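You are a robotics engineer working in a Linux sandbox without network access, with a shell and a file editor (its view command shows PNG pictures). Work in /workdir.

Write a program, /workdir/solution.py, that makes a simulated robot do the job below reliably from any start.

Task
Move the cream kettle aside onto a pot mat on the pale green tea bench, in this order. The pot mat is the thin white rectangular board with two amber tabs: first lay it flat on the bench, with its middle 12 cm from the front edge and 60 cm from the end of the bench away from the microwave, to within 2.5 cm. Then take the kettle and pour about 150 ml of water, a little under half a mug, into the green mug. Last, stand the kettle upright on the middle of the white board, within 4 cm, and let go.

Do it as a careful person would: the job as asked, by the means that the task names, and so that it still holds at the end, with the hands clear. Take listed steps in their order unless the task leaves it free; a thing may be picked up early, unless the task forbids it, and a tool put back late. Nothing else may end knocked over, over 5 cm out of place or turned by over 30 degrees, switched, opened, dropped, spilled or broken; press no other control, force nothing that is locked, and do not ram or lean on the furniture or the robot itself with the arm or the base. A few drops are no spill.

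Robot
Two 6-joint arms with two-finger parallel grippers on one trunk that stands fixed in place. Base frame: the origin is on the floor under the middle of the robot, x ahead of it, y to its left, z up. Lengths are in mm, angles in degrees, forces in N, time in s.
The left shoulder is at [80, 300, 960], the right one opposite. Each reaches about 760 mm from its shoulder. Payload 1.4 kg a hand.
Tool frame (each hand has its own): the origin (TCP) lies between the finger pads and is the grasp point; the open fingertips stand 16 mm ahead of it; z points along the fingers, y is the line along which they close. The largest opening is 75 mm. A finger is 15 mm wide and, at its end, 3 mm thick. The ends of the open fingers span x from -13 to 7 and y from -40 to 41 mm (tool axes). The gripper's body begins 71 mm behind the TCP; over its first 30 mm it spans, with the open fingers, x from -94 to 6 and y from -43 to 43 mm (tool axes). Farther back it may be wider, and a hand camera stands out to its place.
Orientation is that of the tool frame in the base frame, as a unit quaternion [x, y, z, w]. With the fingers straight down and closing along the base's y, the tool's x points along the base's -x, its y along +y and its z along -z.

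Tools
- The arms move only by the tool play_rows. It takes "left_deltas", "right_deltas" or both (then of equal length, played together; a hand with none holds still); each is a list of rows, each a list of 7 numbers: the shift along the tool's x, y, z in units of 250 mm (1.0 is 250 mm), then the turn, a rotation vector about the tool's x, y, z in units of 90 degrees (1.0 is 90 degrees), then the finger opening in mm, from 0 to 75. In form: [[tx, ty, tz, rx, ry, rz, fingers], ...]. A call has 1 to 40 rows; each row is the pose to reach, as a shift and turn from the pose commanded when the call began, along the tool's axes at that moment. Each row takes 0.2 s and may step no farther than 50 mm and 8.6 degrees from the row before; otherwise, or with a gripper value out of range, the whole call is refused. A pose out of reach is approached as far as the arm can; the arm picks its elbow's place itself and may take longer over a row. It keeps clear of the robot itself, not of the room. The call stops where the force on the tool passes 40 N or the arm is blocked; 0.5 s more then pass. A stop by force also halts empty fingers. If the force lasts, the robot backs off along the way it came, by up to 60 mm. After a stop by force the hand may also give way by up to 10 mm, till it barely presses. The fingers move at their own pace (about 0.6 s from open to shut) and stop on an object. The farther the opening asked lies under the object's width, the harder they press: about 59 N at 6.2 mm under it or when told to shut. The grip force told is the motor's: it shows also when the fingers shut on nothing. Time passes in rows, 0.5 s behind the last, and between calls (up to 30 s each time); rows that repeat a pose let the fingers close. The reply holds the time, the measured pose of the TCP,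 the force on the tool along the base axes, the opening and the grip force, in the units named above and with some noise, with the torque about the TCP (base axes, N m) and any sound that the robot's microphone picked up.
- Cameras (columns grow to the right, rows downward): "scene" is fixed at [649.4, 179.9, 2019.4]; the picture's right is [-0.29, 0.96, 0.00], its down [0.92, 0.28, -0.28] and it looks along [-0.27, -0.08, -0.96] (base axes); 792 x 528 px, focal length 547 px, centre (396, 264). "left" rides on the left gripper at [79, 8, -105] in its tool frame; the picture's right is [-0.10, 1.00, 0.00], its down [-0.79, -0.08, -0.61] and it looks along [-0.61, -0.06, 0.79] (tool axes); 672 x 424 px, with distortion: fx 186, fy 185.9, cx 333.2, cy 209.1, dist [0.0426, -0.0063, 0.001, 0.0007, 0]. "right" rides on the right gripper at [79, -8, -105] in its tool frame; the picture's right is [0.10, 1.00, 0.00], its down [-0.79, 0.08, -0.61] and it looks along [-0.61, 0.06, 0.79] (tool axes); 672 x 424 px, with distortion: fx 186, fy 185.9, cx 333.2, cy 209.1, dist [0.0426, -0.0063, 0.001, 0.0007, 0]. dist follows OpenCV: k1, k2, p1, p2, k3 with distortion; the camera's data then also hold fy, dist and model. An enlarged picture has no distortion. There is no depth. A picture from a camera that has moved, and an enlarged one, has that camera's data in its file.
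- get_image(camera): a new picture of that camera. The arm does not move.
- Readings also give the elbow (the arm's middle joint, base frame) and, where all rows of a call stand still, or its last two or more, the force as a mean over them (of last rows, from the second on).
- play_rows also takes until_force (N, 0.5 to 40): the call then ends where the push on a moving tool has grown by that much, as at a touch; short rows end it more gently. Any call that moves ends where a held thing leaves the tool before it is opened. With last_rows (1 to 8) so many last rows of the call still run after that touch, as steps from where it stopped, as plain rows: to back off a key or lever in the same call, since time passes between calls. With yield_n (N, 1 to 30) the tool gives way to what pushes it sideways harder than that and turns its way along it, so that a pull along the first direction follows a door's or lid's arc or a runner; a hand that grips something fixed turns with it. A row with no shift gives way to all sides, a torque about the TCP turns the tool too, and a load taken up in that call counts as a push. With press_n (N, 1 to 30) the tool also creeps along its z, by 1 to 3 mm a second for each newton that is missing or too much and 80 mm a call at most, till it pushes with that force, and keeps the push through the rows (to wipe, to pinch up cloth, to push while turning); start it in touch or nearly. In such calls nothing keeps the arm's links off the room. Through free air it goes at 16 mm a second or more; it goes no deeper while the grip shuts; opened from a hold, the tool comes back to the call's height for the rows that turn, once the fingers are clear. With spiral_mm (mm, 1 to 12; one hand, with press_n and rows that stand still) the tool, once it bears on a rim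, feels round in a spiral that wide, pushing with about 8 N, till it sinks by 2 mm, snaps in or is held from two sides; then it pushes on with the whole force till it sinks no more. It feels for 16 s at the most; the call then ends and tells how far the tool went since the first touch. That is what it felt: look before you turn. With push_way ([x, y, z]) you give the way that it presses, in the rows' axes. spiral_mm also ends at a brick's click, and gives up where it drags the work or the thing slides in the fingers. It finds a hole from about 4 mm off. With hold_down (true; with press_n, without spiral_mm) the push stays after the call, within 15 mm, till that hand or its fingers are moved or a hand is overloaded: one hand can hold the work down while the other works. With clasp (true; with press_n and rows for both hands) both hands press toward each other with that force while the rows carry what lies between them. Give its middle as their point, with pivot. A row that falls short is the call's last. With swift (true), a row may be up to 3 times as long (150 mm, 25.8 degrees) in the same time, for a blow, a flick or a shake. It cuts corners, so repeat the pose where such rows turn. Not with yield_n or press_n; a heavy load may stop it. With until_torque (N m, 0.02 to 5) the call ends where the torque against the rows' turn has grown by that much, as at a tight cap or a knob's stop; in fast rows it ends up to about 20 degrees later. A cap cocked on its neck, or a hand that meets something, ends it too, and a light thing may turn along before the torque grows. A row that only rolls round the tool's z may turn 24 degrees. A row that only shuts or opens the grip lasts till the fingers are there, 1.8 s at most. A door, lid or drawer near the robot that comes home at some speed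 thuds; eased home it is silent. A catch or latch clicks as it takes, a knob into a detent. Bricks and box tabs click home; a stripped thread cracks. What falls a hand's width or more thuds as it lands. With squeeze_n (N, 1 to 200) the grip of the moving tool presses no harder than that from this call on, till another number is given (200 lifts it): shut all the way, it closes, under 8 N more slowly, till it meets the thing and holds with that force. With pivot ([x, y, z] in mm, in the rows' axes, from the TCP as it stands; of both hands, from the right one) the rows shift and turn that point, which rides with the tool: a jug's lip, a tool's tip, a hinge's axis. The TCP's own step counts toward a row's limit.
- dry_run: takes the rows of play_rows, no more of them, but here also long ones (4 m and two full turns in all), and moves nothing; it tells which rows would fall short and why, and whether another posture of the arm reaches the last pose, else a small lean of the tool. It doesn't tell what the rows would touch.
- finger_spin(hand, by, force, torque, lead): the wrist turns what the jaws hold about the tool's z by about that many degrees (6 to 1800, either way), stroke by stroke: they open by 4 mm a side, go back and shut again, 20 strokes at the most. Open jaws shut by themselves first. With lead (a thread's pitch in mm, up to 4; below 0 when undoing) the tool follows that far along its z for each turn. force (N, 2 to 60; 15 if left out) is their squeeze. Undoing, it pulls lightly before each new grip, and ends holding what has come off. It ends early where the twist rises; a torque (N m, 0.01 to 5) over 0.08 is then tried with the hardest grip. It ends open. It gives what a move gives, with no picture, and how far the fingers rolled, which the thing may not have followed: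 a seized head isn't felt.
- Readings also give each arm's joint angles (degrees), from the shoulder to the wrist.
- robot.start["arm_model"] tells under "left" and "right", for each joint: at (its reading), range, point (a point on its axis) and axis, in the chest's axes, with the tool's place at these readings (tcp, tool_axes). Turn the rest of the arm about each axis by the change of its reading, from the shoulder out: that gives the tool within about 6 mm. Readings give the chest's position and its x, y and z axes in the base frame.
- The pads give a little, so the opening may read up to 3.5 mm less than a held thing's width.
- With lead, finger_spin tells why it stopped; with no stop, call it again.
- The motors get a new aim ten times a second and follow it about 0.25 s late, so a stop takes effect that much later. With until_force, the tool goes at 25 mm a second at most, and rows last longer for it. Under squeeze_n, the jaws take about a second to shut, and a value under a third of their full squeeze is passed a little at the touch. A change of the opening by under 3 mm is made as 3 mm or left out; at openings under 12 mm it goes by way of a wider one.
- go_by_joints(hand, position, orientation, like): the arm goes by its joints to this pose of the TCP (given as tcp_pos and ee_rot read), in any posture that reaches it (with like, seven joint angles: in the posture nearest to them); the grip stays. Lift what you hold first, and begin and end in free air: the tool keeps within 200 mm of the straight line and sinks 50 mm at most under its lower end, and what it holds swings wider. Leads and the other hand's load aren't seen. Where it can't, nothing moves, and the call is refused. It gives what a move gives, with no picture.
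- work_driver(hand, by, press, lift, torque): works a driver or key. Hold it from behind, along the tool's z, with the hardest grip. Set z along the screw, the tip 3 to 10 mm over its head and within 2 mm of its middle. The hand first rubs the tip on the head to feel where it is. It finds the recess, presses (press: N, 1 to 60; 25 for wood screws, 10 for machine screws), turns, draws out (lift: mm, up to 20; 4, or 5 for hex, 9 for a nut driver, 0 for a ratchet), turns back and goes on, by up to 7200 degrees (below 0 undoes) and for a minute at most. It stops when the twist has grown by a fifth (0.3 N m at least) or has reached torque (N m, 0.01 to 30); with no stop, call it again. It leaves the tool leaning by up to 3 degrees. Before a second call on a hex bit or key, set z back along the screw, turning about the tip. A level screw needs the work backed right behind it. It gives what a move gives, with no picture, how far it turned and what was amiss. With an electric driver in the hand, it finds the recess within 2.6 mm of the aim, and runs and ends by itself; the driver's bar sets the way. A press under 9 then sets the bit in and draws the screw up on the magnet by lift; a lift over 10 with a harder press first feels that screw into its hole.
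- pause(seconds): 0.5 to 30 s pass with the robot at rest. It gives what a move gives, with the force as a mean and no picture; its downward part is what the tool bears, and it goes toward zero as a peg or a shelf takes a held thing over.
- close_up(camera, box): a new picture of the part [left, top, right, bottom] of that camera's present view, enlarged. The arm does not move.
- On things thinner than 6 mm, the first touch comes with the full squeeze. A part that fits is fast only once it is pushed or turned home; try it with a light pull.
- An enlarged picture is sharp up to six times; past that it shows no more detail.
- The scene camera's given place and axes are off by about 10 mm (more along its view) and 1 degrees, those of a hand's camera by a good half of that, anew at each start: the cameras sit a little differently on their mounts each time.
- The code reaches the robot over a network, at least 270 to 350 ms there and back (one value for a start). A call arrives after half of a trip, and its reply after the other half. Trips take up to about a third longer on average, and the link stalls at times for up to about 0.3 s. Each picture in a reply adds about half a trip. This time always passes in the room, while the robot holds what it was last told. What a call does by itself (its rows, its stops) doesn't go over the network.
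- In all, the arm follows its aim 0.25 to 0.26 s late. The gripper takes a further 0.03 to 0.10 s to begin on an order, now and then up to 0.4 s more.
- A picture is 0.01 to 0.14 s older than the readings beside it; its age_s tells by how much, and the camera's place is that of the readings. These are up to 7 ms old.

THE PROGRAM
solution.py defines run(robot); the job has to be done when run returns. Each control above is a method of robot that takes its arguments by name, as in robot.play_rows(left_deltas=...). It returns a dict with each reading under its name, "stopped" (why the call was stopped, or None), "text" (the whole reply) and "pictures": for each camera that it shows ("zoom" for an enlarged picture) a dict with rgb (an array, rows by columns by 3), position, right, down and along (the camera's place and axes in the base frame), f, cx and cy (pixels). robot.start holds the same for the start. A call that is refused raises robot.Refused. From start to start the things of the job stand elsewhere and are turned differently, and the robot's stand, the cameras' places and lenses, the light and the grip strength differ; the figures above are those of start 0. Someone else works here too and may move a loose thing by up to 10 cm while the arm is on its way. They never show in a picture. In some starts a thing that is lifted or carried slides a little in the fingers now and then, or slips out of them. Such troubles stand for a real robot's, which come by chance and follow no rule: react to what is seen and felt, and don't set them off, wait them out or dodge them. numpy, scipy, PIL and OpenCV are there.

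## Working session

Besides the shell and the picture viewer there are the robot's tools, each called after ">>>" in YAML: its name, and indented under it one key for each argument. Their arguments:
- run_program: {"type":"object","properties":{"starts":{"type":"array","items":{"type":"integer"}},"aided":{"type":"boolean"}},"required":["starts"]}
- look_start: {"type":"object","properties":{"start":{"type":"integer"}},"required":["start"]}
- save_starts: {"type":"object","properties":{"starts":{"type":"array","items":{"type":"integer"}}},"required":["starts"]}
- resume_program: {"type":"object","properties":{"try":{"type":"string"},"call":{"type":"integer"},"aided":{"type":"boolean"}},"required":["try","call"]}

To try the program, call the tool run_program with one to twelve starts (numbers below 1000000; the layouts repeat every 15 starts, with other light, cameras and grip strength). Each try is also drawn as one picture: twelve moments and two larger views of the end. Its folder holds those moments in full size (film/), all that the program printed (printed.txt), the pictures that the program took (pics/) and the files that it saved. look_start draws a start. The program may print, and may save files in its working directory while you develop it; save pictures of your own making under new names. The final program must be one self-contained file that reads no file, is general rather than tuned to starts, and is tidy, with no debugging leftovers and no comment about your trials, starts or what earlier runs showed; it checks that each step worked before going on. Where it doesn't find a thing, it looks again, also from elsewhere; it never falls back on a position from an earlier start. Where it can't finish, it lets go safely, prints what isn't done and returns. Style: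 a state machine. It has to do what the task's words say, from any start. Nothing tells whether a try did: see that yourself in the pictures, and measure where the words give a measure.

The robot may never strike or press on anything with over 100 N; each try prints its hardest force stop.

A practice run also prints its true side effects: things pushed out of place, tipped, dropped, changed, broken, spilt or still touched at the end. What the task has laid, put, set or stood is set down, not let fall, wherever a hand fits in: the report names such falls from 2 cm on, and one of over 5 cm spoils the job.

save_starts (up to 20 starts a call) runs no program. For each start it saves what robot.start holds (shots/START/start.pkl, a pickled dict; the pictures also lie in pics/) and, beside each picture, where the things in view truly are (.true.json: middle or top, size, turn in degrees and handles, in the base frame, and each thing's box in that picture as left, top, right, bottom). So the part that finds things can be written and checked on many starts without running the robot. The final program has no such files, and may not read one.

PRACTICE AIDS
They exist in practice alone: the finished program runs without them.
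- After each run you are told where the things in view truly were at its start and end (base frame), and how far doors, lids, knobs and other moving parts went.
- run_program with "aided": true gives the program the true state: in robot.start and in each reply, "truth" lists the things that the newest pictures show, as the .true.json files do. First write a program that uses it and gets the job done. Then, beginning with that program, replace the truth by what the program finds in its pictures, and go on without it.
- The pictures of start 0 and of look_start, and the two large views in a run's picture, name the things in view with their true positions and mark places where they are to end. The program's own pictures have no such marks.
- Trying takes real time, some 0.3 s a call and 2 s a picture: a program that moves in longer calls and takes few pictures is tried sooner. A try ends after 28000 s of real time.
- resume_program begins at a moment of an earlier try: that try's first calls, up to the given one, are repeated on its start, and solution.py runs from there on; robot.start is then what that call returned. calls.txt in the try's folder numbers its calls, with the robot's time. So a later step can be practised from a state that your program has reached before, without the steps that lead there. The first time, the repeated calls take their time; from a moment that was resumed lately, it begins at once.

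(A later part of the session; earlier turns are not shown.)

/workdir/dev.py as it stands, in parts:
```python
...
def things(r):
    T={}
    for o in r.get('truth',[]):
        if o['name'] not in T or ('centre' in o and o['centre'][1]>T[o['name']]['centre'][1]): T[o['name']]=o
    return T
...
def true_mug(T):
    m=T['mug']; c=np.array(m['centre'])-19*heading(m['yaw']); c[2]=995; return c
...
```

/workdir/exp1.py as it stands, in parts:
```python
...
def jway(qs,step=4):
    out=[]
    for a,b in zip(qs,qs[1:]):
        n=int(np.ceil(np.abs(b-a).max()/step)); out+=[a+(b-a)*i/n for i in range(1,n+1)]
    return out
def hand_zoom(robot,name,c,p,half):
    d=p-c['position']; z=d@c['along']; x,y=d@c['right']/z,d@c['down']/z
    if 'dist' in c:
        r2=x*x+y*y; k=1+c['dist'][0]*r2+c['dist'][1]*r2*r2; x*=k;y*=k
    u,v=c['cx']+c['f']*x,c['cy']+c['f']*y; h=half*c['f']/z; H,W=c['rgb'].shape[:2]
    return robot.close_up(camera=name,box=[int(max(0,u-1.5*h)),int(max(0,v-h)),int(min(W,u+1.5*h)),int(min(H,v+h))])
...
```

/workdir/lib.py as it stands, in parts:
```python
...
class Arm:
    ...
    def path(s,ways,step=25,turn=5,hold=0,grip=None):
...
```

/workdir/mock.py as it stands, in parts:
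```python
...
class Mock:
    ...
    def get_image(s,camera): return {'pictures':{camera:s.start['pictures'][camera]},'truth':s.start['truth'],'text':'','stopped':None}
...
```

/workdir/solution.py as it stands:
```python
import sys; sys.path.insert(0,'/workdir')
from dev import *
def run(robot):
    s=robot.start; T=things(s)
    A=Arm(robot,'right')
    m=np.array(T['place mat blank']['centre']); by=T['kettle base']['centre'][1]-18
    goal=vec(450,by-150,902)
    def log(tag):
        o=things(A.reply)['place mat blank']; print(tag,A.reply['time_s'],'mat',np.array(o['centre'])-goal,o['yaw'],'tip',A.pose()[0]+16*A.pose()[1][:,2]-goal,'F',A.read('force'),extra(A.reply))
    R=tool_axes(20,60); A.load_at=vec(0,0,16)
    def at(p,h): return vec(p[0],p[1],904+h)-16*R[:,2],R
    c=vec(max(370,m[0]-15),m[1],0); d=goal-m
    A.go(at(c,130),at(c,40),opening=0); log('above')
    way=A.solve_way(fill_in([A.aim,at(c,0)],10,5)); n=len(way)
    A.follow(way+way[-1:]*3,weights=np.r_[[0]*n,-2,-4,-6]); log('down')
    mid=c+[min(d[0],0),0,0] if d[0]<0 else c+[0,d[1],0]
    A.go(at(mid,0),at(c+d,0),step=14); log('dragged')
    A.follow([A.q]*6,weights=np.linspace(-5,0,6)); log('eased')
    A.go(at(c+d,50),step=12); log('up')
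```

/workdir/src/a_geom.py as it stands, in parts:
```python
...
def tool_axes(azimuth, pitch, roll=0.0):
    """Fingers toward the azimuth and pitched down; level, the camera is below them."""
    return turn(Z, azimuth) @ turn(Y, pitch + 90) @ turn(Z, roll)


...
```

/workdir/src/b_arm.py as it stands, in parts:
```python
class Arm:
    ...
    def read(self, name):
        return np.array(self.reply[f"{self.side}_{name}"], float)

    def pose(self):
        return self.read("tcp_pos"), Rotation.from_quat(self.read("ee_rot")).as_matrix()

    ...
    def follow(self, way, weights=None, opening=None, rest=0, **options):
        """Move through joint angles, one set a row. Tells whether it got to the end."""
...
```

```bash
cd /workdir && cat > exp9.py <<'EOF'
import sys; sys.path.insert(0,'/workdir')
from dev import *
from exp1 import jway,hand_zoom
import pickle
def run(robot):
    s=robot.start; T=things(s); log={'truth':s['truth'],'pics':{}}
    L=Arm(robot,'left'); Rr=Arm(robot,'right'); sc=s['pictures']['scene']
    def keep(tag,r):
        log['pics'][tag]=dict(pic=list(r['pictures'].values())[0],left=(L.pose(),L.read('finger_gap')),right=(Rr.pose(),Rr.read('finger_gap')),truth=r.get('truth'))
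        return log['pics'][tag]['pic']
    for n in s['pictures']: keep('start_'+n,{'pictures':{n:s['pictures'][n]}})
    h0=np.array(T['kettle']['handles'][0]); K0=h0+[0,125,-113]; mug=true_mug(T)
    keep('kettle',hand_zoom(robot,'scene',sc,K0+[0,-30,100],150))
    Rr.follow(jway([Rr.q,vec(-20,-11,94,79,100,-50),vec(54,-11,94,79,131,-110)],5),opening=0)
    keep('survey',robot.get_image(camera='right')); keep('survey_scene',robot.get_image(camera='scene'))
    R=tool_axes(0,2,-4); h=h0+[0,7,5]+R[:,2]*19
    L.go((vec(330,260,1080),tool_axes(-10,65)),(vec(420,h[1]+110,1130),tool_axes(-20,30)),(h-200*R[:,2]+[0,20,20],R),opening=62)
    keep('far',robot.get_image(camera='left'))
    keep('mug',hand_zoom(robot,'scene',sc,mug-[0,0,40],80))
    L.go((h-110*R[:,2],R)); keep('near',robot.get_image(camera='left'))
    L.go((h-50*R[:,2],R)); keep('close',robot.get_image(camera='left'))
    pickle.dump(log,open('log.pkl','wb'))
EOF
cp exp9.py solution.py; python3 mock.py exp9.py 0 1 3; rm -f log.pkl
```

```text
0 mock time 16.8 []
1 mock time 16.8 []
3 mock time 16.8 []
```

>>> run_program:
  starts: [30,31,32,33,34,35,36,37,38,40,42,44]
  aided: true

```text
start 30: the program ran to its end; ended at 21 s after 11 calls; force stops 0; side effects: none; picture: runs/026_start30/film.png
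truly, at the start (base frame, mm): place mat blank middle [381.0, -196.0, 902.0], turned -90.0 degrees; tea bench top [608.0, 200.0, 900.0], turned -90.0 degrees; kettle middle [688.0, 187.0, 1014.0], turned -90.0 degrees; mug middle [435.0, 381.0, 947.0], turned 84.0 degrees; teaspoon middle [343.0, -420.0, 907.0], turned -90.0 degrees; kitchen scale tare button middle [415.0, -455.0, 919.0], slid to -0.0 (shut 0.0, open 2.0); microwave timer dial middle [438.0, 517.0, 997.0], turned to 0.0 degrees (shut 0.0, open 300.0); microwave power dial middle [438.0, 517.0, 1094.0], turned to 180.0 degrees (shut 0.0, open 180.0); kitchen scale middle [501.0, -400.0, 909.0], turned -90.0 degrees; kettle switch middle [591.0, 163.0, 938.0], turned to 0.0 degrees (shut 0.0, open 14.0); tea bench first drawer middle [511.0, 530.0, 797.0], slid to 0.0 (shut 0.0, open 320.0); kettle lid middle [689.0, 215.0, 1115.0], turned to -0.0 degrees (shut 0.0, open 82.0); kettle base middle [688.0, 218.0, 911.0], turned -90.0 degrees; toaster browning dial middle [513.0, -130.0, 938.0], turned to 100.0 degrees (shut 0.0, open 250.0); toaster cancel button middle [516.0, -70.0, 938.0], slid to -0.0 (shut 0.0, open 2.0)
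truly, at the end (base frame, mm): place mat blank middle [381.0, -196.0, 902.0], turned -90.0 degrees; kettle middle [688.0, 187.0, 1014.0], turned -90.0 degrees; mug middle [435.0, 381.0, 947.0], turned 84.0 degrees; kettle switch middle [591.0, 163.0, 938.0], turned to 0.0 degrees (shut 0.0, open 14.0); kettle lid middle [689.0, 215.0, 1115.0], turned to -0.0 degrees (shut 0.0, open 82.0); kettle base middle [688.0, 218.0, 911.0], turned -90.0 degrees; toaster lever middle [622.0, -100.0, 1026.0], slid to -0.0 (shut 0.0, open 76.0); toaster middle [653.0, -100.0, 995.0], turned -90.0 degrees; toaster cancel button middle [516.0, -70.0, 938.0], slid to -0.0 (shut 0.0, open 2.0); toaster browning dial middle [513.0, -130.0, 938.0], turned to 100.0 degrees (shut 0.0, open 250.0); tea bench second drawer middle [511.0, -130.0, 797.0], slid to 0.0 (shut 0.0, open 320.0); teaspoon middle [343.0, -420.0, 907.0], turned -90.0 degrees; kitchen scale middle [501.0, -400.0, 909.0], turned -90.0 degrees; kitchen scale tare button middle [415.0, -455.0, 919.0], slid to -0.0 (shut 0.0, open 2.0); mug middle [742.0, -260.0, 947.0], turned 30.0 degrees
truly, parts that move: kitchen scale tare button slides from 0 (shut) to 2 (open) mm: -0 at the start, -0 to -0 on the way, -0 at the end; microwave timer dial turns from 0 (shut) to 300 (open) degrees: 0 at the start, 0 to 0 on the way, 0 at the end; microwave power dial turns from 0 (shut) to 180 (open) degrees: 180 at the start, 180 to 180 on the way, 180 at the end; kettle switch turns from 0 (shut) to 14 (open) degrees: 0 at the start, 0 to 0 on the way, 0 at the end; tea bench first drawer slides from 0 (shut) to 320 (open) mm: 0 at the start, 0 to 0 on the way, 0 at the end; kettle lid turns from 0 (shut) to 82 (open) degrees: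 -0 at the start, -0 to -0 on the way, -0 at the end; toaster browning dial turns from 0 (shut) to 250 (open) degrees: 100 at the start, 100 to 100 on the way, 100 at the end; toaster cancel button slides from 0 (shut) to 2 (open) mm: -0 at the start, -0 to -0 on the way, -0 at the end

start 31: the program ran to its end; ended at 22 s after 11 calls; force stops 0; side effects: none; picture: runs/026_start31/film.png
truly, at the start (base frame, mm): place mat blank middle [446.0, -35.0, 902.0], turned -90.0 degrees; tea bench top [608.0, 250.0, 900.0], turned -90.0 degrees; kettle middle [688.0, 237.0, 1014.0], turned -90.0 degrees; mug middle [474.0, 459.0, 947.0], turned 50.0 degrees; teaspoon middle [370.0, -340.0, 907.0], turned -90.0 degrees; kitchen scale tare button middle [442.0, -375.0, 919.0], slid to -0.0 (shut 0.0, open 2.0); microwave timer dial middle [438.0, 566.0, 997.0], turned to 0.0 degrees (shut 0.0, open 300.0); microwave power dial middle [438.0, 566.0, 1094.0], turned to 180.0 degrees (shut 0.0, open 180.0); kettle switch middle [591.0, 213.0, 938.0], turned to 0.0 degrees (shut 0.0, open 14.0); kitchen scale middle [528.0, -320.0, 909.0], turned -90.0 degrees; toaster cancel button middle [543.0, 10.0, 938.0], slid to -0.0 (shut 0.0, open 2.0); kettle lid middle [689.0, 265.0, 1115.0], turned to -0.0 degrees (shut 0.0, open 82.0); kettle base middle [688.0, 268.0, 911.0], turned -90.0 degrees; tea bench first drawer middle [511.0, 580.0, 797.0], slid to 0.0 (shut 0.0, open 320.0); toaster browning dial middle [540.0, -50.0, 938.0], turned to 100.0 degrees (shut 0.0, open 250.0)
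truly, at the end (base frame, mm): place mat blank middle [446.0, -35.0, 902.0], turned -90.0 degrees; tea bench top [608.0, 250.0, 900.0], turned -90.0 degrees; kettle middle [688.0, 237.0, 1014.0], turned -90.0 degrees; mug middle [474.0, 459.0, 947.0], turned 50.0 degrees; kettle switch middle [591.0, 213.0, 938.0], turned to 0.0 degrees (shut 0.0, open 14.0); kettle lid middle [689.0, 265.0, 1115.0], turned to -0.0 degrees (shut 0.0, open 82.0); toaster lever middle [649.0, -20.0, 1026.0], slid to -0.0 (shut 0.0, open 76.0); toaster middle [680.0, -20.0, 995.0], turned -90.0 degrees; kettle base middle [688.0, 268.0, 911.0], turned -90.0 degrees; toaster cancel button middle [543.0, 10.0, 938.0], slid to -0.0 (shut 0.0, open 2.0); toaster browning dial middle [540.0, -50.0, 938.0], turned to 100.0 degrees (shut 0.0, open 250.0); teaspoon middle [370.0, -340.0, 907.0], turned -90.0 degrees; kitchen scale tare button middle [442.0, -375.0, 919.0], slid to -0.0 (shut 0.0, open 2.0); kitchen scale middle [528.0, -320.0, 909.0], turned -90.0 degrees; tea bench second drawer middle [511.0, -80.0, 797.0], slid to 0.0 (shut 0.0, open 320.0); mug middle [768.0, -180.0, 947.0], turned 30.0 degrees
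truly, parts that move: kitchen scale tare button slides from 0 (shut) to 2 (open) mm: -0 at the start, -0 to -0 on the way, -0 at the end; microwave timer dial turns from 0 (shut) to 300 (open) degrees: 0 at the start, 0 to 0 on the way, 0 at the end; microwave power dial turns from 0 (shut) to 180 (open) degrees: 180 at the start, 180 to 180 on the way, 180 at the end; kettle switch turns from 0 (shut) to 14 (open) degrees: 0 at the start, 0 to 0 on the way, 0 at the end; toaster cancel button slides from 0 (shut) to 2 (open) mm: -0 at the start, -0 to -0 on the way, -0 at the end; kettle lid turns from 0 (shut) to 82 (open) degrees: -0 at the start, -0 to -0 on the way, -0 at the end; tea bench first drawer slides from 0 (shut) to 320 (open) mm: 0 at the start, 0 to 0 on the way, 0 at the end; toaster browning dial turns from 0 (shut) to 250 (open) degrees: 100 at the start, 100 to 100 on the way, 100 at the end

start 32: the program ran to its end; ended at 21 s after 11 calls; force stops 0; side effects: none; picture: runs/026_start32/film.png
truly, at the start (base frame, mm): place mat blank middle [417.0, -126.0, 902.0], turned -90.0 degrees; tea bench top [608.0, 200.0, 900.0], turned -90.0 degrees; kettle middle [688.0, 187.0, 1014.0], turned -90.0 degrees; mug middle [421.0, 360.0, 947.0], turned 23.0 degrees; teaspoon middle [409.0, -420.0, 907.0], turned -90.0 degrees; microwave timer dial middle [438.0, 517.0, 997.0], turned to 0.0 degrees (shut 0.0, open 300.0); microwave power dial middle [438.0, 517.0, 1094.0], turned to 180.0 degrees (shut 0.0, open 180.0); kitchen scale tare button middle [481.0, -455.0, 919.0], slid to -0.0 (shut 0.0, open 2.0); kettle switch middle [591.0, 163.0, 938.0], turned to 0.0 degrees (shut 0.0, open 14.0); kitchen scale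 middle [567.0, -400.0, 909.0], turned -90.0 degrees; tea bench first drawer middle [511.0, 530.0, 797.0], slid to 0.0 (shut 0.0, open 320.0); kettle lid middle [689.0, 215.0, 1115.0], turned to -0.0 degrees (shut 0.0, open 82.0); kettle base middle [688.0, 218.0, 911.0], turned -90.0 degrees
truly, at the end (base frame, mm): place mat blank middle [417.0, -126.0, 902.0], turned -90.0 degrees; tea bench top [608.0, 200.0, 900.0], turned -90.0 degrees; kettle middle [688.0, 187.0, 1014.0], turned -90.0 degrees; mug middle [421.0, 360.0, 947.0], turned 23.0 degrees; kettle switch middle [591.0, 163.0, 938.0], turned to 0.0 degrees (shut 0.0, open 14.0); kettle lid middle [689.0, 215.0, 1115.0], turned to -0.0 degrees (shut 0.0, open 82.0); kettle base middle [688.0, 218.0, 911.0], turned -90.0 degrees; toaster lever middle [688.0, -100.0, 1026.0], slid to -0.0 (shut 0.0, open 76.0); toaster cancel button middle [582.0, -70.0, 938.0], slid to -0.0 (shut 0.0, open 2.0); toaster middle [719.0, -100.0, 995.0], turned -90.0 degrees; toaster browning dial middle [579.0, -130.0, 938.0], turned to 100.0 degrees (shut 0.0, open 250.0); tea bench second drawer middle [511.0, -130.0, 797.0], slid to 0.0 (shut 0.0, open 320.0); teaspoon middle [409.0, -420.0, 907.0], turned -90.0 degrees; kitchen scale tare button middle [481.0, -455.0, 919.0], slid to -0.0 (shut 0.0, open 2.0); mug middle [808.0, -260.0, 947.0], turned 30.0 degrees; kitchen scale middle [567.0, -400.0, 909.0], turned -90.0 degrees
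truly, parts that move: microwave timer dial turns from 0 (shut) to 300 (open) degrees: 0 at the start, 0 to 0 on the way, 0 at the end; microwave power dial turns from 0 (shut) to 180 (open) degrees: 180 at the start, 180 to 180 on the way, 180 at the end; kitchen scale tare button slides from 0 (shut) to 2 (open) mm: -0 at the start, -0 to -0 on the way, -0 at the end; kettle switch turns from 0 (shut) to 14 (open) degrees: 0 at the start, 0 to 0 on the way, 0 at the end; tea bench first drawer slides from 0 (shut) to 320 (open) mm: 0 at the start, 0 to 0 on the way, 0 at the end; kettle lid turns from 0 (shut) to 82 (open) degrees: -0 at the start, -0 to -0 on the way, -0 at the end; toaster browning dial turns from 0 (shut) to 250 (open) degrees: 100 at the start, 100 to 100 on the way, 100 at the end; toaster cancel button slides from 0 (shut) to 2 (open) mm: -0 at the start, -0 to -0 on the way, -0 at the end

start 33: the program ran to its end; ended at 20 s after 11 calls; force stops 0; side effects: none; picture: runs/026_start33/film.png
truly, at the start (base frame, mm): place mat blank middle [436.0, -195.0, 902.0], turned -90.0 degrees; tea bench top [608.0, 100.0, 900.0], turned -90.0 degrees; kettle middle [688.0, 87.0, 1014.0], turned -90.0 degrees; mug middle [488.0, 242.0, 947.0], turned -6.0 degrees; microwave timer dial middle [438.0, 417.0, 997.0], turned to 0.0 degrees (shut 0.0, open 300.0); teaspoon middle [370.0, -461.0, 907.0], turned -90.0 degrees; microwave power dial middle [438.0, 417.0, 1094.0], turned to 180.0 degrees (shut 0.0, open 180.0); kitchen scale tare button middle [442.0, -496.0, 919.0], slid to -0.0 (shut 0.0, open 2.0); kitchen scale middle [528.0, -441.0, 909.0], turned -90.0 degrees; tea bench first drawer middle [511.0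, 430.0, 797.0], slid to 0.0 (shut 0.0, open 320.0); microwave door middle [466.0, 646.0, 1041.0], turned to 0.0 degrees (shut 0.0, open 100.0); kettle switch middle [591.0, 63.0, 938.0], turned to 0.0 degrees (shut 0.0, open 14.0); kitchen door lever middle [-31.0, 563.0, 1021.0], turned to -0.0 degrees (shut 0.0, open 40.0); tea bench second drawer middle [511.0, -230.0, 797.0], slid to 0.0 (shut 0.0, open 320.0); toaster browning dial middle [540.0, -171.0, 938.0], turned to 100.0 degrees (shut 0.0, open 250.0); kettle lid middle [689.0, 115.0, 1115.0], turned to -0.0 degrees (shut 0.0, open 82.0)
truly, at the end (base frame, mm): place mat blank middle [436.0, -195.0, 902.0], turned -90.0 degrees; tea bench top [608.0, 100.0, 900.0], turned -90.0 degrees; kettle middle [688.0, 87.0, 1014.0], turned -90.0 degrees; mug middle [488.0, 242.0, 947.0], turned -6.0 degrees; kettle switch middle [591.0, 63.0, 938.0], turned to 0.0 degrees (shut 0.0, open 14.0); kettle lid middle [689.0, 115.0, 1115.0], turned to -0.0 degrees (shut 0.0, open 82.0); toaster lever middle [649.0, -141.0, 1026.0], slid to -0.0 (shut 0.0, open 76.0); toaster middle [680.0, -141.0, 995.0], turned -90.0 degrees; toaster cancel button middle [543.0, -111.0, 938.0], slid to -0.0 (shut 0.0, open 2.0); kettle base middle [688.0, 118.0, 911.0], turned -90.0 degrees; toaster browning dial middle [540.0, -171.0, 938.0], turned to 100.0 degrees (shut 0.0, open 250.0); mug middle [768.0, -301.0, 947.0], turned 30.0 degrees; tea bench second drawer middle [511.0, -230.0, 797.0], slid to 0.0 (shut 0.0, open 320.0); teaspoon middle [370.0, -461.0, 907.0], turned -90.0 degrees; kitchen scale middle [528.0, -441.0, 909.0], turned -90.0 degrees; kitchen scale tare button middle [442.0, -496.0, 919.0], slid to -0.0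 (shut 0.0, open 2.0)
truly, parts that move: microwave timer dial turns from 0 (shut) to 300 (open) degrees: 0 at the start, 0 to 0 on the way, 0 at the end; microwave power dial turns from 0 (shut) to 180 (open) degrees: 180 at the start, 180 to 180 on the way, 180 at the end; kitchen scale tare button slides from 0 (shut) to 2 (open) mm: -0 at the start, -0 to -0 on the way, -0 at the end; tea bench first drawer slides from 0 (shut) to 320 (open) mm: 0 at the start, 0 to 0 on the way, 0 at the end; microwave door turns from 0 (shut) to 100 (open) degrees: 0 at the start, 0 to 0 on the way, 0 at the end; kettle switch turns from 0 (shut) to 14 (open) degrees: 0 at the start, 0 to 0 on the way, 0 at the end; kitchen door lever turns from 0 (shut) to 40 (open) degrees: -0 at the start, -0 to -0 on the way, -0 at the end; tea bench second drawer slides from 0 (shut) to 320 (open) mm: 0 at the start, 0 to 0 on the way, 0 at the end

start 34: the program ran to its end; ended at 20 s after 11 calls; force stops 0; side effects: none; picture: runs/026_start34/film.png
truly, at the start (base frame, mm): place mat blank middle [389.0, -240.0, 902.0], turned -90.0 degrees; tea bench top [608.0, 100.0, 900.0], turned -90.0 degrees; kettle middle [688.0, 87.0, 1014.0], turned -90.0 degrees; mug middle [418.0, 216.0, 947.0], turned 9.0 degrees; microwave timer dial middle [438.0, 417.0, 997.0], turned to 0.0 degrees (shut 0.0, open 300.0); microwave power dial middle [438.0, 417.0, 1094.0], turned to 180.0 degrees (shut 0.0, open 180.0); teaspoon middle [370.0, -546.0, 907.0], turned -90.0 degrees; kitchen scale middle [528.0, -526.0, 909.0], turned -90.0 degrees; tea bench first drawer middle [511.0, 430.0, 797.0], slid to 0.0 (shut 0.0, open 320.0); toaster browning dial middle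 [540.0, -256.0, 938.0], turned to 100.0 degrees (shut 0.0, open 250.0); microwave door middle [466.0, 646.0, 1041.0], turned to 0.0 degrees (shut 0.0, open 100.0); kettle switch middle [591.0, 63.0, 938.0], turned to 0.0 degrees (shut 0.0, open 14.0); toaster cancel button middle [543.0, -196.0, 938.0], slid to -0.0 (shut 0.0, open 2.0); tea bench second drawer middle [511.0, -230.0, 797.0], slid to 0.0 (shut 0.0, open 320.0); kettle lid middle [689.0, 115.0, 1115.0], turned to -0.0 degrees (shut 0.0, open 82.0); kettle base middle [688.0, 118.0, 911.0], turned -90.0 degrees
truly, at the end (base frame, mm): place mat blank middle [389.0, -240.0, 902.0], turned -90.0 degrees; tea bench top [608.0, 100.0, 900.0], turned -90.0 degrees; kettle middle [688.0, 87.0, 1014.0], turned -90.0 degrees; mug middle [418.0, 216.0, 947.0], turned 9.0 degrees; kettle switch middle [591.0, 63.0, 938.0], turned to 0.0 degrees (shut 0.0, open 14.0); kettle lid middle [689.0, 115.0, 1115.0], turned to -0.0 degrees (shut 0.0, open 82.0); kettle base middle [688.0, 118.0, 911.0], turned -90.0 degrees; toaster lever middle [649.0, -226.0, 1026.0], slid to -0.0 (shut 0.0, open 76.0); toaster middle [680.0, -226.0, 995.0], turned -90.0 degrees; toaster cancel button middle [543.0, -196.0, 938.0], slid to -0.0 (shut 0.0, open 2.0); toaster browning dial middle [540.0, -256.0, 938.0], turned to 100.0 degrees (shut 0.0, open 250.0); mug middle [768.0, -386.0, 947.0], turned 30.0 degrees
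truly, parts that move: microwave timer dial turns from 0 (shut) to 300 (open) degrees: 0 at the start, 0 to 0 on the way, 0 at the end; microwave power dial turns from 0 (shut) to 180 (open) degrees: 180 at the start, 180 to 180 on the way, 180 at the end; tea bench first drawer slides from 0 (shut) to 320 (open) mm: 0 at the start, 0 to 0 on the way, 0 at the end; toaster browning dial turns from 0 (shut) to 250 (open) degrees: 100 at the start, 100 to 100 on the way, 100 at the end; microwave door turns from 0 (shut) to 100 (open) degrees: 0 at the start, 0 to 0 on the way, 0 at the end; kettle switch turns from 0 (shut) to 14 (open) degrees: 0 at the start, 0 to 0 on the way, 0 at the end; toaster cancel button slides from 0 (shut) to 2 (open) mm: -0 at the start, -0 to -0 on the way, -0 at the end; tea bench second drawer slides from 0 (shut) to 320 (open) mm: 0 at the start, 0 to 0 on the way, 0 at the end

start 35: the program ran to its end; ended at 21 s after 11 calls; force stops 0; side effects: none; picture: runs/026_start35/film.png
truly, at the start (base frame, mm): place mat blank middle [455.0, -251.0, 902.0], turned -90.0 degrees; tea bench top [608.0, 150.0, 900.0], turned -90.0 degrees; kettle middle [688.0, 137.0, 1014.0], turned -90.0 degrees; mug middle [456.0, 331.0, 947.0], turned 135.0 degrees; microwave timer dial middle [438.0, 467.0, 997.0], turned to 0.0 degrees (shut 0.0, open 300.0); teaspoon middle [416.0, -470.0, 907.0], turned -90.0 degrees; microwave power dial middle [438.0, 467.0, 1094.0], turned to 180.0 degrees (shut 0.0, open 180.0); kitchen scale tare button middle [488.0, -505.0, 919.0], slid to -0.0 (shut 0.0, open 2.0); kitchen scale middle [574.0, -450.0, 909.0], turned -90.0 degrees; kettle switch middle [591.0, 113.0,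 938.0], turned to 0.0 degrees (shut 0.0, open 14.0); tea bench first drawer middle [511.0, 480.0, 797.0], slid to 0.0 (shut 0.0, open 320.0); kettle lid middle [689.0, 165.0, 1115.0], turned to -0.0 degrees (shut 0.0, open 82.0); kettle base middle [688.0, 168.0, 911.0], turned -90.0 degrees; microwave door middle [466.0, 696.0, 1041.0], turned to 0.0 degrees (shut 0.0, open 100.0)
truly, at the end (base frame, mm): place mat blank middle [455.0, -251.0, 902.0], turned -90.0 degrees; tea bench top [608.0, 150.0, 900.0], turned -90.0 degrees; kettle middle [688.0, 137.0, 1014.0], turned -90.0 degrees; mug middle [456.0, 331.0, 947.0], turned 135.0 degrees; kettle switch middle [591.0, 113.0, 938.0], turned to 0.0 degrees (shut 0.0, open 14.0); kettle lid middle [689.0, 165.0, 1115.0], turned to -0.0 degrees (shut 0.0, open 82.0); kettle base middle [688.0, 168.0, 911.0], turned -90.0 degrees; toaster lever middle [695.0, -150.0, 1026.0], slid to -0.0 (shut 0.0, open 76.0); toaster cancel button middle [589.0, -120.0, 938.0], slid to -0.0 (shut 0.0, open 2.0); toaster middle [726.0, -150.0, 995.0], turned -90.0 degrees; toaster browning dial middle [586.0, -180.0, 938.0], turned to 100.0 degrees (shut 0.0, open 250.0); tea bench second drawer middle [511.0, -180.0, 797.0], slid to 0.0 (shut 0.0, open 320.0); mug middle [815.0, -310.0, 947.0], turned 30.0 degrees; teaspoon middle [416.0, -470.0, 907.0], turned -90.0 degrees; kitchen scale tare button middle [488.0, -505.0, 919.0], slid to -0.0 (shut 0.0, open 2.0); kitchen scale middle [574.0, -450.0, 909.0], turned -90.0 degrees
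truly, parts that move: microwave timer dial turns from 0 (shut) to 300 (open) degrees: 0 at the start, 0 to 0 on the way, 0 at the end; microwave power dial turns from 0 (shut) to 180 (open) degrees: 180 at the start, 180 to 180 on the way, 180 at the end; kitchen scale tare button slides from 0 (shut) to 2 (open) mm: -0 at the start, -0 to -0 on the way, -0 at the end; kettle switch turns from 0 (shut) to 14 (open) degrees: 0 at the start, 0 to 0 on the way, 0 at the end; tea bench first drawer slides from 0 (shut) to 320 (open) mm: 0 at the start, 0 to 0 on the way, 0 at the end; kettle lid turns from 0 (shut) to 82 (open) degrees: -0 at the start, -0 to -0 on the way, -0 at the end; microwave door turns from 0 (shut) to 100 (open) degrees: 0 at the start, 0 to 0 on the way, 0 at the end; toaster browning dial turns from 0 (shut) to 250 (open) degrees: 100 at the start, 100 to 100 on the way, 100 at the end

start 36: the program ran to its end; ended at 20 s after 11 calls; force stops 0; side effects: none; picture: runs/026_start36/film.png
truly, at the start (base frame, mm): place mat blank middle [424.0, -221.0, 902.0], turned -90.0 degrees; tea bench top [608.0, 100.0, 900.0], turned -90.0 degrees; kettle middle [688.0, 87.0, 1014.0], turned -90.0 degrees; mug middle [481.0, 261.0, 947.0], turned 175.0 degrees; teaspoon middle [345.0, -520.0, 907.0], turned -90.0 degrees; microwave power dial middle [438.0, 417.0, 1094.0], turned to 180.0 degrees (shut 0.0, open 180.0); kitchen scale middle [503.0, -500.0, 909.0], turned -90.0 degrees; tea bench first drawer middle [511.0, 430.0, 797.0], slid to 0.0 (shut 0.0, open 320.0); toaster browning dial middle [515.0, -230.0, 938.0], turned to 100.0 degrees (shut 0.0, open 250.0); microwave door middle [466.0, 646.0, 1041.0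], turned to 0.0 degrees (shut 0.0, open 100.0); kettle switch middle [591.0, 63.0, 938.0], turned to 0.0 degrees (shut 0.0, open 14.0); toaster cancel button middle [518.0, -170.0, 938.0], slid to -0.0 (shut 0.0, open 2.0); tea bench second drawer middle [511.0, -230.0, 797.0], slid to 0.0 (shut 0.0, open 320.0); kitchen door lever middle [-31.0, 563.0, 1021.0], turned to -0.0 degrees (shut 0.0, open 40.0); kettle lid middle [689.0, 115.0, 1115.0], turned to -0.0 degrees (shut 0.0, open 82.0); kettle base middle [688.0, 118.0, 911.0], turned -90.0 degrees
truly, at the end (base frame, mm): place mat blank middle [424.0, -221.0, 902.0], turned -90.0 degrees; tea bench top [608.0, 100.0, 900.0], turned -90.0 degrees; kettle middle [688.0, 87.0, 1014.0], turned -90.0 degrees; mug middle [481.0, 261.0, 947.0], turned 175.0 degrees; kettle switch middle [591.0, 63.0, 938.0], turned to 0.0 degrees (shut 0.0, open 14.0); kettle lid middle [689.0, 115.0, 1115.0], turned to -0.0 degrees (shut 0.0, open 82.0); kettle base middle [688.0, 118.0, 911.0], turned -90.0 degrees; toaster lever middle [624.0, -200.0, 1026.0], slid to -0.0 (shut 0.0, open 76.0); toaster middle [655.0, -200.0, 995.0], turned -90.0 degrees; toaster cancel button middle [518.0, -170.0, 938.0], slid to -0.0 (shut 0.0, open 2.0); toaster browning dial middle [515.0, -230.0, 938.0], turned to 100.0 degrees (shut 0.0, open 250.0); tea bench second drawer middle [511.0, -230.0, 797.0], slid to 0.0 (shut 0.0, open 320.0); mug middle [743.0, -360.0, 947.0], turned 30.0 degrees; kitchen scale middle [503.0, -500.0, 909.0], turned -90.0 degrees; teaspoon middle [345.0, -520.0, 907.0], turned -90.0 degrees
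truly, parts that move: microwave power dial turns from 0 (shut) to 180 (open) degrees: 180 at the start, 180 to 180 on the way, 180 at the end; tea bench first drawer slides from 0 (shut) to 320 (open) mm: 0 at the start, 0 to 0 on the way, 0 at the end; toaster browning dial turns from 0 (shut) to 250 (open) degrees: 100 at the start, 100 to 100 on the way, 100 at the end; microwave door turns from 0 (shut) to 100 (open) degrees: 0 at the start, 0 to 0 on the way, 0 at the end; kettle switch turns from 0 (shut) to 14 (open) degrees: 0 at the start, 0 to 0 on the way, 0 at the end; toaster cancel button slides from 0 (shut) to 2 (open) mm: -0 at the start, -0 to -0 on the way, -0 at the end; tea bench second drawer slides from 0 (shut) to 320 (open) mm: 0 at the start, 0 to 0 on the way, 0 at the end; kitchen door lever turns from 0 (shut) to 40 (open) degrees: -0 at the start, -0 to -0 on the way, -0 at the end

start 37: the program ran to its end; ended at 20 s after 11 calls; force stops 0; side effects: none; picture: runs/026_start37/film.png
truly, at the start (base frame, mm): place mat blank middle [386.0, -129.0, 902.0], turned -90.0 degrees; tea bench top [608.0, 200.0, 900.0], turned -90.0 degrees; kettle middle [688.0, 187.0, 1014.0], turned -90.0 degrees; mug middle [410.0, 287.0, 947.0], turned -102.0 degrees; teaspoon middle [370.0, -390.0, 907.0], turned -90.0 degrees; kitchen scale tare button middle [442.0, -425.0, 919.0], slid to -0.0 (shut 0.0, open 2.0); microwave timer dial middle [438.0, 517.0, 997.0], turned to 0.0 degrees (shut 0.0, open 300.0); microwave power dial middle [438.0, 517.0, 1094.0], turned to 180.0 degrees (shut 0.0, open 180.0); kitchen scale middle [528.0, -370.0, 909.0], turned -90.0 degrees; kettle switch middle [591.0, 163.0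, 938.0], turned to 0.0 degrees (shut 0.0, open 14.0); tea bench first drawer middle [511.0, 530.0, 797.0], slid to 0.0 (shut 0.0, open 320.0); kettle lid middle [689.0, 215.0, 1115.0], turned to -0.0 degrees (shut 0.0, open 82.0); kettle base middle [688.0, 218.0, 911.0], turned -90.0 degrees; toaster cancel button middle [543.0, -40.0, 938.0], slid to -0.0 (shut 0.0, open 2.0)
truly, at the end (base frame, mm): place mat blank middle [386.0, -129.0, 902.0], turned -90.0 degrees; kettle middle [688.0, 187.0, 1014.0], turned -90.0 degrees; mug middle [410.0, 287.0, 947.0], turned -102.0 degrees; kettle switch middle [591.0, 163.0, 938.0], turned to 0.0 degrees (shut 0.0, open 14.0); kettle lid middle [689.0, 215.0, 1115.0], turned to -0.0 degrees (shut 0.0, open 82.0); toaster lever middle [649.0, -70.0, 1026.0], slid to -0.0 (shut 0.0, open 76.0); kettle base middle [688.0, 218.0, 911.0], turned -90.0 degrees; toaster middle [680.0, -70.0, 995.0], turned -90.0 degrees; toaster cancel button middle [543.0, -40.0, 938.0], slid to -0.0 (shut 0.0, open 2.0); toaster browning dial middle [540.0, -100.0, 938.0], turned to 100.0 degrees (shut 0.0, open 250.0); teaspoon middle [370.0, -390.0, 907.0], turned -90.0 degrees; mug middle [768.0, -230.0, 947.0], turned 30.0 degrees; kitchen scale tare button middle [442.0, -425.0, 919.0], slid to -0.0 (shut 0.0, open 2.0); kitchen scale middle [528.0, -370.0, 909.0], turned -90.0 degrees
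truly, parts that move: kitchen scale tare button slides from 0 (shut) to 2 (open) mm: -0 at the start, -0 to -0 on the way, -0 at the end; microwave timer dial turns from 0 (shut) to 300 (open) degrees: 0 at the start, 0 to 0 on the way, 0 at the end; microwave power dial turns from 0 (shut) to 180 (open) degrees: 180 at the start, 180 to 180 on the way, 180 at the end; kettle switch turns from 0 (shut) to 14 (open) degrees: 0 at the start, 0 to 0 on the way, 0 at the end; tea bench first drawer slides from 0 (shut) to 320 (open) mm: 0 at the start, 0 to 0 on the way, 0 at the end; kettle lid turns from 0 (shut) to 82 (open) degrees: -0 at the start, -0 to -0 on the way, -0 at the end; toaster cancel button slides from 0 (shut) to 2 (open) mm: -0 at the start, -0 to -0 on the way, -0 at the end; toaster browning dial turns from 0 (shut) to 250 (open) degrees: 100 at the start, 100 to 100 on the way, 100 at the end

start 38: the program ran to its end; ended at 20 s after 11 calls; force stops 0; side effects: none; picture: runs/026_start38/film.png
truly, at the start (base frame, mm): place mat blank middle [509.0, -142.0, 902.0], turned -90.0 degrees; tea bench top [608.0, 150.0, 900.0], turned -90.0 degrees; kettle middle [688.0, 137.0, 1014.0], turned -90.0 degrees; mug middle [478.0, 182.0, 947.0], turned -109.0 degrees; microwave timer dial middle [438.0, 467.0, 997.0], turned to 0.0 degrees (shut 0.0, open 300.0); microwave power dial middle [438.0, 467.0, 1094.0], turned to 180.0 degrees (shut 0.0, open 180.0); teaspoon middle [423.0, -470.0, 907.0], turned -90.0 degrees; kitchen scale tare button middle [495.0, -505.0, 919.0], slid to -0.0 (shut 0.0, open 2.0); kettle switch middle [591.0, 113.0, 938.0], turned to 0.0 degrees (shut 0.0, open 14.0); tea bench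 first drawer middle [511.0, 480.0, 797.0], slid to 0.0 (shut 0.0, open 320.0); kitchen scale middle [581.0, -450.0, 909.0], turned -90.0 degrees; kettle lid middle [689.0, 165.0, 1115.0], turned to -0.0 degrees (shut 0.0, open 82.0); kettle base middle [688.0, 168.0, 911.0], turned -90.0 degrees; microwave door middle [466.0, 696.0, 1041.0], turned to 0.0 degrees (shut 0.0, open 100.0)
truly, at the end (base frame, mm): place mat blank middle [509.0, -142.0, 902.0], turned -90.0 degrees; tea bench top [608.0, 150.0, 900.0], turned -90.0 degrees; kettle middle [688.0, 137.0, 1014.0], turned -90.0 degrees; mug middle [478.0, 182.0, 947.0], turned -109.0 degrees; kettle switch middle [591.0, 113.0, 938.0], turned to 0.0 degrees (shut 0.0, open 14.0); kettle lid middle [689.0, 165.0, 1115.0], turned to -0.0 degrees (shut 0.0, open 82.0); kettle base middle [688.0, 168.0, 911.0], turned -90.0 degrees; toaster cancel button middle [596.0, -120.0, 938.0], slid to -0.0 (shut 0.0, open 2.0); toaster lever middle [702.0, -150.0, 1026.0], slid to -0.0 (shut 0.0, open 76.0); toaster middle [733.0, -150.0, 995.0], turned -90.0 degrees; toaster browning dial middle [593.0, -180.0, 938.0], turned to 100.0 degrees (shut 0.0, open 250.0); tea bench second drawer middle [511.0, -180.0, 797.0], slid to 0.0 (shut 0.0, open 320.0); mug middle [822.0, -310.0, 947.0], turned 30.0 degrees; teaspoon middle [423.0, -470.0, 907.0], turned -90.0 degrees; kitchen scale tare button middle [495.0, -505.0, 919.0], slid to -0.0 (shut 0.0, open 2.0); kitchen scale middle [581.0, -450.0, 909.0], turned -90.0 degrees
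truly, parts that move: microwave timer dial turns from 0 (shut) to 300 (open) degrees: 0 at the start, 0 to 0 on the way, 0 at the end; microwave power dial turns from 0 (shut) to 180 (open) degrees: 180 at the start, 180 to 180 on the way, 180 at the end; kitchen scale tare button slides from 0 (shut) to 2 (open) mm: -0 at the start, -0 to -0 on the way, -0 at the end; kettle switch turns from 0 (shut) to 14 (open) degrees: 0 at the start, 0 to 0 on the way, 0 at the end; tea bench first drawer slides from 0 (shut) to 320 (open) mm: 0 at the start, 0 to 0 on the way, 0 at the end; kettle lid turns from 0 (shut) to 82 (open) degrees: -0 at the start, -0 to -0 on the way, -0 at the end; microwave door turns from 0 (shut) to 100 (open) degrees: 0 at the start, 0 to 0 on the way, 0 at the end; toaster browning dial turns from 0 (shut) to 250 (open) degrees: 100 at the start, 100 to 100 on the way, 100 at the end

start 40: the program ran to its end; ended at 20 s after 11 calls; force stops 0; side effects: none; picture: runs/026_start40/film.png
truly, at the start (base frame, mm): place mat blank middle [500.0, -113.0, 902.0], turned -90.0 degrees; tea bench top [608.0, 200.0, 900.0], turned -90.0 degrees; kettle middle [688.0, 187.0, 1014.0], turned -90.0 degrees; mug middle [472.0, 335.0, 947.0], turned 75.0 degrees; teaspoon middle [416.0, -420.0, 907.0], turned -90.0 degrees; microwave timer dial middle [438.0, 517.0, 997.0], turned to 0.0 degrees (shut 0.0, open 300.0); microwave power dial middle [438.0, 517.0, 1094.0], turned to 180.0 degrees (shut 0.0, open 180.0); kettle switch middle [591.0, 163.0, 938.0], turned to 0.0 degrees (shut 0.0, open 14.0); kitchen scale middle [574.0, -400.0, 909.0], turned -90.0 degrees; tea bench first drawer middle [511.0, 530.0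, 797.0], slid to 0.0 (shut 0.0, open 320.0); kettle lid middle [689.0, 215.0, 1115.0], turned to -0.0 degrees (shut 0.0, open 82.0); kettle base middle [688.0, 218.0, 911.0], turned -90.0 degrees
truly, at the end (base frame, mm): place mat blank middle [500.0, -113.0, 902.0], turned -90.0 degrees; tea bench top [608.0, 200.0, 900.0], turned -90.0 degrees; kettle middle [688.0, 187.0, 1014.0], turned -90.0 degrees; mug middle [472.0, 335.0, 947.0], turned 75.0 degrees; kettle switch middle [591.0, 163.0, 938.0], turned to 0.0 degrees (shut 0.0, open 14.0); kettle lid middle [689.0, 215.0, 1115.0], turned to -0.0 degrees (shut 0.0, open 82.0); kettle base middle [688.0, 218.0, 911.0], turned -90.0 degrees; toaster lever middle [695.0, -100.0, 1026.0], slid to -0.0 (shut 0.0, open 76.0); toaster cancel button middle [589.0, -70.0, 938.0], slid to -0.0 (shut 0.0, open 2.0); toaster middle [726.0, -100.0, 995.0], turned -90.0 degrees; toaster browning dial middle [586.0, -130.0, 938.0], turned to 100.0 degrees (shut 0.0, open 250.0); tea bench second drawer middle [511.0, -130.0, 797.0], slid to 0.0 (shut 0.0, open 320.0); teaspoon middle [416.0, -420.0, 907.0], turned -90.0 degrees; mug middle [814.0, -260.0, 947.0], turned 30.0 degrees; kitchen scale tare button middle [488.0, -455.0, 919.0], slid to -0.0 (shut 0.0, open 2.0); kitchen scale middle [574.0, -400.0, 909.0], turned -90.0 degrees
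truly, parts that move: microwave timer dial turns from 0 (shut) to 300 (open) degrees: 0 at the start, 0 to 0 on the way, 0 at the end; microwave power dial turns from 0 (shut) to 180 (open) degrees: 180 at the start, 180 to 180 on the way, 180 at the end; kettle switch turns from 0 (shut) to 14 (open) degrees: 0 at the start, 0 to 0 on the way, 0 at the end; tea bench first drawer slides from 0 (shut) to 320 (open) mm: 0 at the start, 0 to 0 on the way, 0 at the end; kettle lid turns from 0 (shut) to 82 (open) degrees: -0 at the start, -0 to -0 on the way, -0 at the end; toaster browning dial turns from 0 (shut) to 250 (open) degrees: 100 at the start, 100 to 100 on the way, 100 at the end; toaster cancel button slides from 0 (shut) to 2 (open) mm: -0 at the start, -0 to -0 on the way, -0 at the end; toaster lever slides from 0 (shut) to 76 (open) mm: -0 at the start, -0 to -0 on the way, -0 at the end

start 42: the program ran to its end; ended at 21 s after 11 calls; force stops 1, the hardest at 40 N; side effects: toaster is still touched; picture: runs/026_start42/film.png
truly, at the start (base frame, mm): place mat blank middle [383.0, -130.0, 902.0], turned -90.0 degrees; tea bench top [608.0, 100.0, 900.0], turned -90.0 degrees; kettle middle [688.0, 87.0, 1014.0], turned -90.0 degrees; mug middle [425.0, 200.0, 947.0], turned 108.0 degrees; microwave timer dial middle [438.0, 417.0, 997.0], turned to 0.0 degrees (shut 0.0, open 300.0); teaspoon middle [370.0, -458.0, 907.0], turned -90.0 degrees; microwave power dial middle [438.0, 417.0, 1094.0], turned to 180.0 degrees (shut 0.0, open 180.0); kitchen scale tare button middle [442.0, -493.0, 919.0], slid to -0.0 (shut 0.0, open 2.0); kitchen scale middle [528.0, -438.0, 909.0], turned -90.0 degrees; tea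 bench first drawer middle [511.0, 430.0, 797.0], slid to 0.0 (shut 0.0, open 320.0); microwave door middle [466.0, 646.0, 1041.0], turned to 0.0 degrees (shut 0.0, open 100.0); kettle switch middle [591.0, 63.0, 938.0], turned to 0.0 degrees (shut 0.0, open 14.0); tea bench second drawer middle [511.0, -230.0, 797.0], slid to 0.0 (shut 0.0, open 320.0); toaster browning dial middle [540.0, -168.0, 938.0], turned to 100.0 degrees (shut 0.0, open 250.0); kettle lid middle [689.0, 115.0, 1115.0], turned to -0.0 degrees (shut 0.0, open 82.0); kettle base middle [688.0, 118.0, 911.0], turned -90.0 degrees
truly, at the end (base frame, mm): place mat blank middle [383.0, -130.0, 902.0], turned -90.0 degrees; tea bench top [608.0, 100.0, 900.0], turned -90.0 degrees; kettle middle [688.0, 87.0, 1014.0], turned -90.0 degrees; mug middle [425.0, 200.0, 947.0], turned 108.0 degrees; toaster lever middle [652.0, -137.0, 1026.0], slid to -0.0 (shut 0.0, open 76.0); kettle lid middle [689.0, 115.0, 1115.0], turned to -0.0 degrees (shut 0.0, open 82.0); toaster middle [683.0, -137.0, 995.0], turned -91.0 degrees; kettle base middle [688.0, 118.0, 911.0], turned -90.0 degrees; toaster cancel button middle [547.0, -104.0, 938.0], slid to -0.0 (shut 0.0, open 2.0); toaster browning dial middle [542.0, -164.0, 938.0], turned to 100.0 degrees (shut 0.0, open 250.0); mug middle [768.0, -298.0, 947.0], turned 30.0 degrees; tea bench second drawer middle [511.0, -230.0, 797.0], slid to 0.0 (shut 0.0, open 320.0); teaspoon middle [370.0, -458.0, 907.0], turned -90.0 degrees; kitchen scale middle [528.0, -438.0, 909.0], turned -90.0 degrees; kitchen scale tare button middle [442.0, -493.0, 919.0], slid to -0.0 (shut 0.0, open 2.0)
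truly, parts that move: microwave timer dial turns from 0 (shut) to 300 (open) degrees: 0 at the start, 0 to 0 on the way, 0 at the end; microwave power dial turns from 0 (shut) to 180 (open) degrees: 180 at the start, 180 to 180 on the way, 180 at the end; kitchen scale tare button slides from 0 (shut) to 2 (open) mm: -0 at the start, -0 to -0 on the way, -0 at the end; tea bench first drawer slides from 0 (shut) to 320 (open) mm: 0 at the start, 0 to 0 on the way, 0 at the end; microwave door turns from 0 (shut) to 100 (open) degrees: 0 at the start, 0 to 0 on the way, 0 at the end; kettle switch turns from 0 (shut) to 14 (open) degrees: 0 at the start, 0 to 0 on the way, 0 at the end; tea bench second drawer slides from 0 (shut) to 320 (open) mm: 0 at the start, 0 to 0 on the way, 0 at the end; toaster browning dial turns from 0 (shut) to 250 (open) degrees: 100 at the start, 100 to 100 on the way, 100 at the end

start 44: the program ran to its end; ended at 20 s after 11 calls; force stops 0; side effects: none; picture: runs/026_start44/film.png
truly, at the start (base frame, mm): place mat blank middle [395.0, -211.0, 902.0], turned -90.0 degrees; tea bench top [608.0, 150.0, 900.0], turned -90.0 degrees; kettle middle [688.0, 137.0, 1014.0], turned -90.0 degrees; mug middle [494.0, 305.0, 947.0], turned -66.0 degrees; teaspoon middle [402.0, -470.0, 907.0], turned -90.0 degrees; microwave timer dial middle [438.0, 467.0, 997.0], turned to 0.0 degrees (shut 0.0, open 300.0); microwave power dial middle [438.0, 467.0, 1094.0], turned to 180.0 degrees (shut 0.0, open 180.0); kitchen scale tare button middle [474.0, -505.0, 919.0], slid to -0.0 (shut 0.0, open 2.0); kitchen scale middle [560.0, -450.0, 909.0], turned -90.0 degrees; kettle switch middle [591.0, 113.0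, 938.0], turned to 0.0 degrees (shut 0.0, open 14.0); tea bench first drawer middle [511.0, 480.0, 797.0], slid to 0.0 (shut 0.0, open 320.0); kettle lid middle [689.0, 165.0, 1115.0], turned to -0.0 degrees (shut 0.0, open 82.0); kettle base middle [688.0, 168.0, 911.0], turned -90.0 degrees; microwave door middle [466.0, 696.0, 1041.0], turned to 0.0 degrees (shut 0.0, open 100.0)
truly, at the end (base frame, mm): place mat blank middle [395.0, -211.0, 902.0], turned -90.0 degrees; tea bench top [608.0, 150.0, 900.0], turned -90.0 degrees; kettle middle [688.0, 137.0, 1014.0], turned -90.0 degrees; mug middle [494.0, 305.0, 947.0], turned -66.0 degrees; kettle switch middle [591.0, 113.0, 938.0], turned to 0.0 degrees (shut 0.0, open 14.0); kettle lid middle [689.0, 165.0, 1115.0], turned to -0.0 degrees (shut 0.0, open 82.0); kettle base middle [688.0, 168.0, 911.0], turned -90.0 degrees; toaster lever middle [681.0, -150.0, 1026.0], slid to -0.0 (shut 0.0, open 76.0); toaster cancel button middle [575.0, -120.0, 938.0], slid to -0.0 (shut 0.0, open 2.0); toaster middle [712.0, -150.0, 995.0], turned -90.0 degrees; toaster browning dial middle [572.0, -180.0, 938.0], turned to 100.0 degrees (shut 0.0, open 250.0); tea bench second drawer middle [511.0, -180.0, 797.0], slid to 0.0 (shut 0.0, open 320.0); mug middle [801.0, -310.0, 947.0], turned 30.0 degrees; teaspoon middle [402.0, -470.0, 907.0], turned -90.0 degrees; kitchen scale tare button middle [474.0, -505.0, 919.0], slid to -0.0 (shut 0.0, open 2.0); kitchen scale middle [560.0, -450.0, 909.0], turned -90.0 degrees
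truly, parts that move: microwave timer dial turns from 0 (shut) to 300 (open) degrees: 0 at the start, 0 to 0 on the way, 0 at the end; microwave power dial turns from 0 (shut) to 180 (open) degrees: 180 at the start, 180 to 180 on the way, 180 at the end; kitchen scale tare button slides from 0 (shut) to 2 (open) mm: -0 at the start, -0 to -0 on the way, -0 at the end; kettle switch turns from 0 (shut) to 14 (open) degrees: 0 at the start, 0 to 0 on the way, 0 at the end; tea bench first drawer slides from 0 (shut) to 320 (open) mm: 0 at the start, 0 to 0 on the way, 0 at the end; kettle lid turns from 0 (shut) to 82 (open) degrees: -0 at the start, -0 to -0 on the way, -0 at the end; microwave door turns from 0 (shut) to 100 (open) degrees: 0 at the start, 0 to 0 on the way, 0 at the end; toaster browning dial turns from 0 (shut) to 250 (open) degrees: 100 at the start, 100 to 100 on the way, 100 at the end
```

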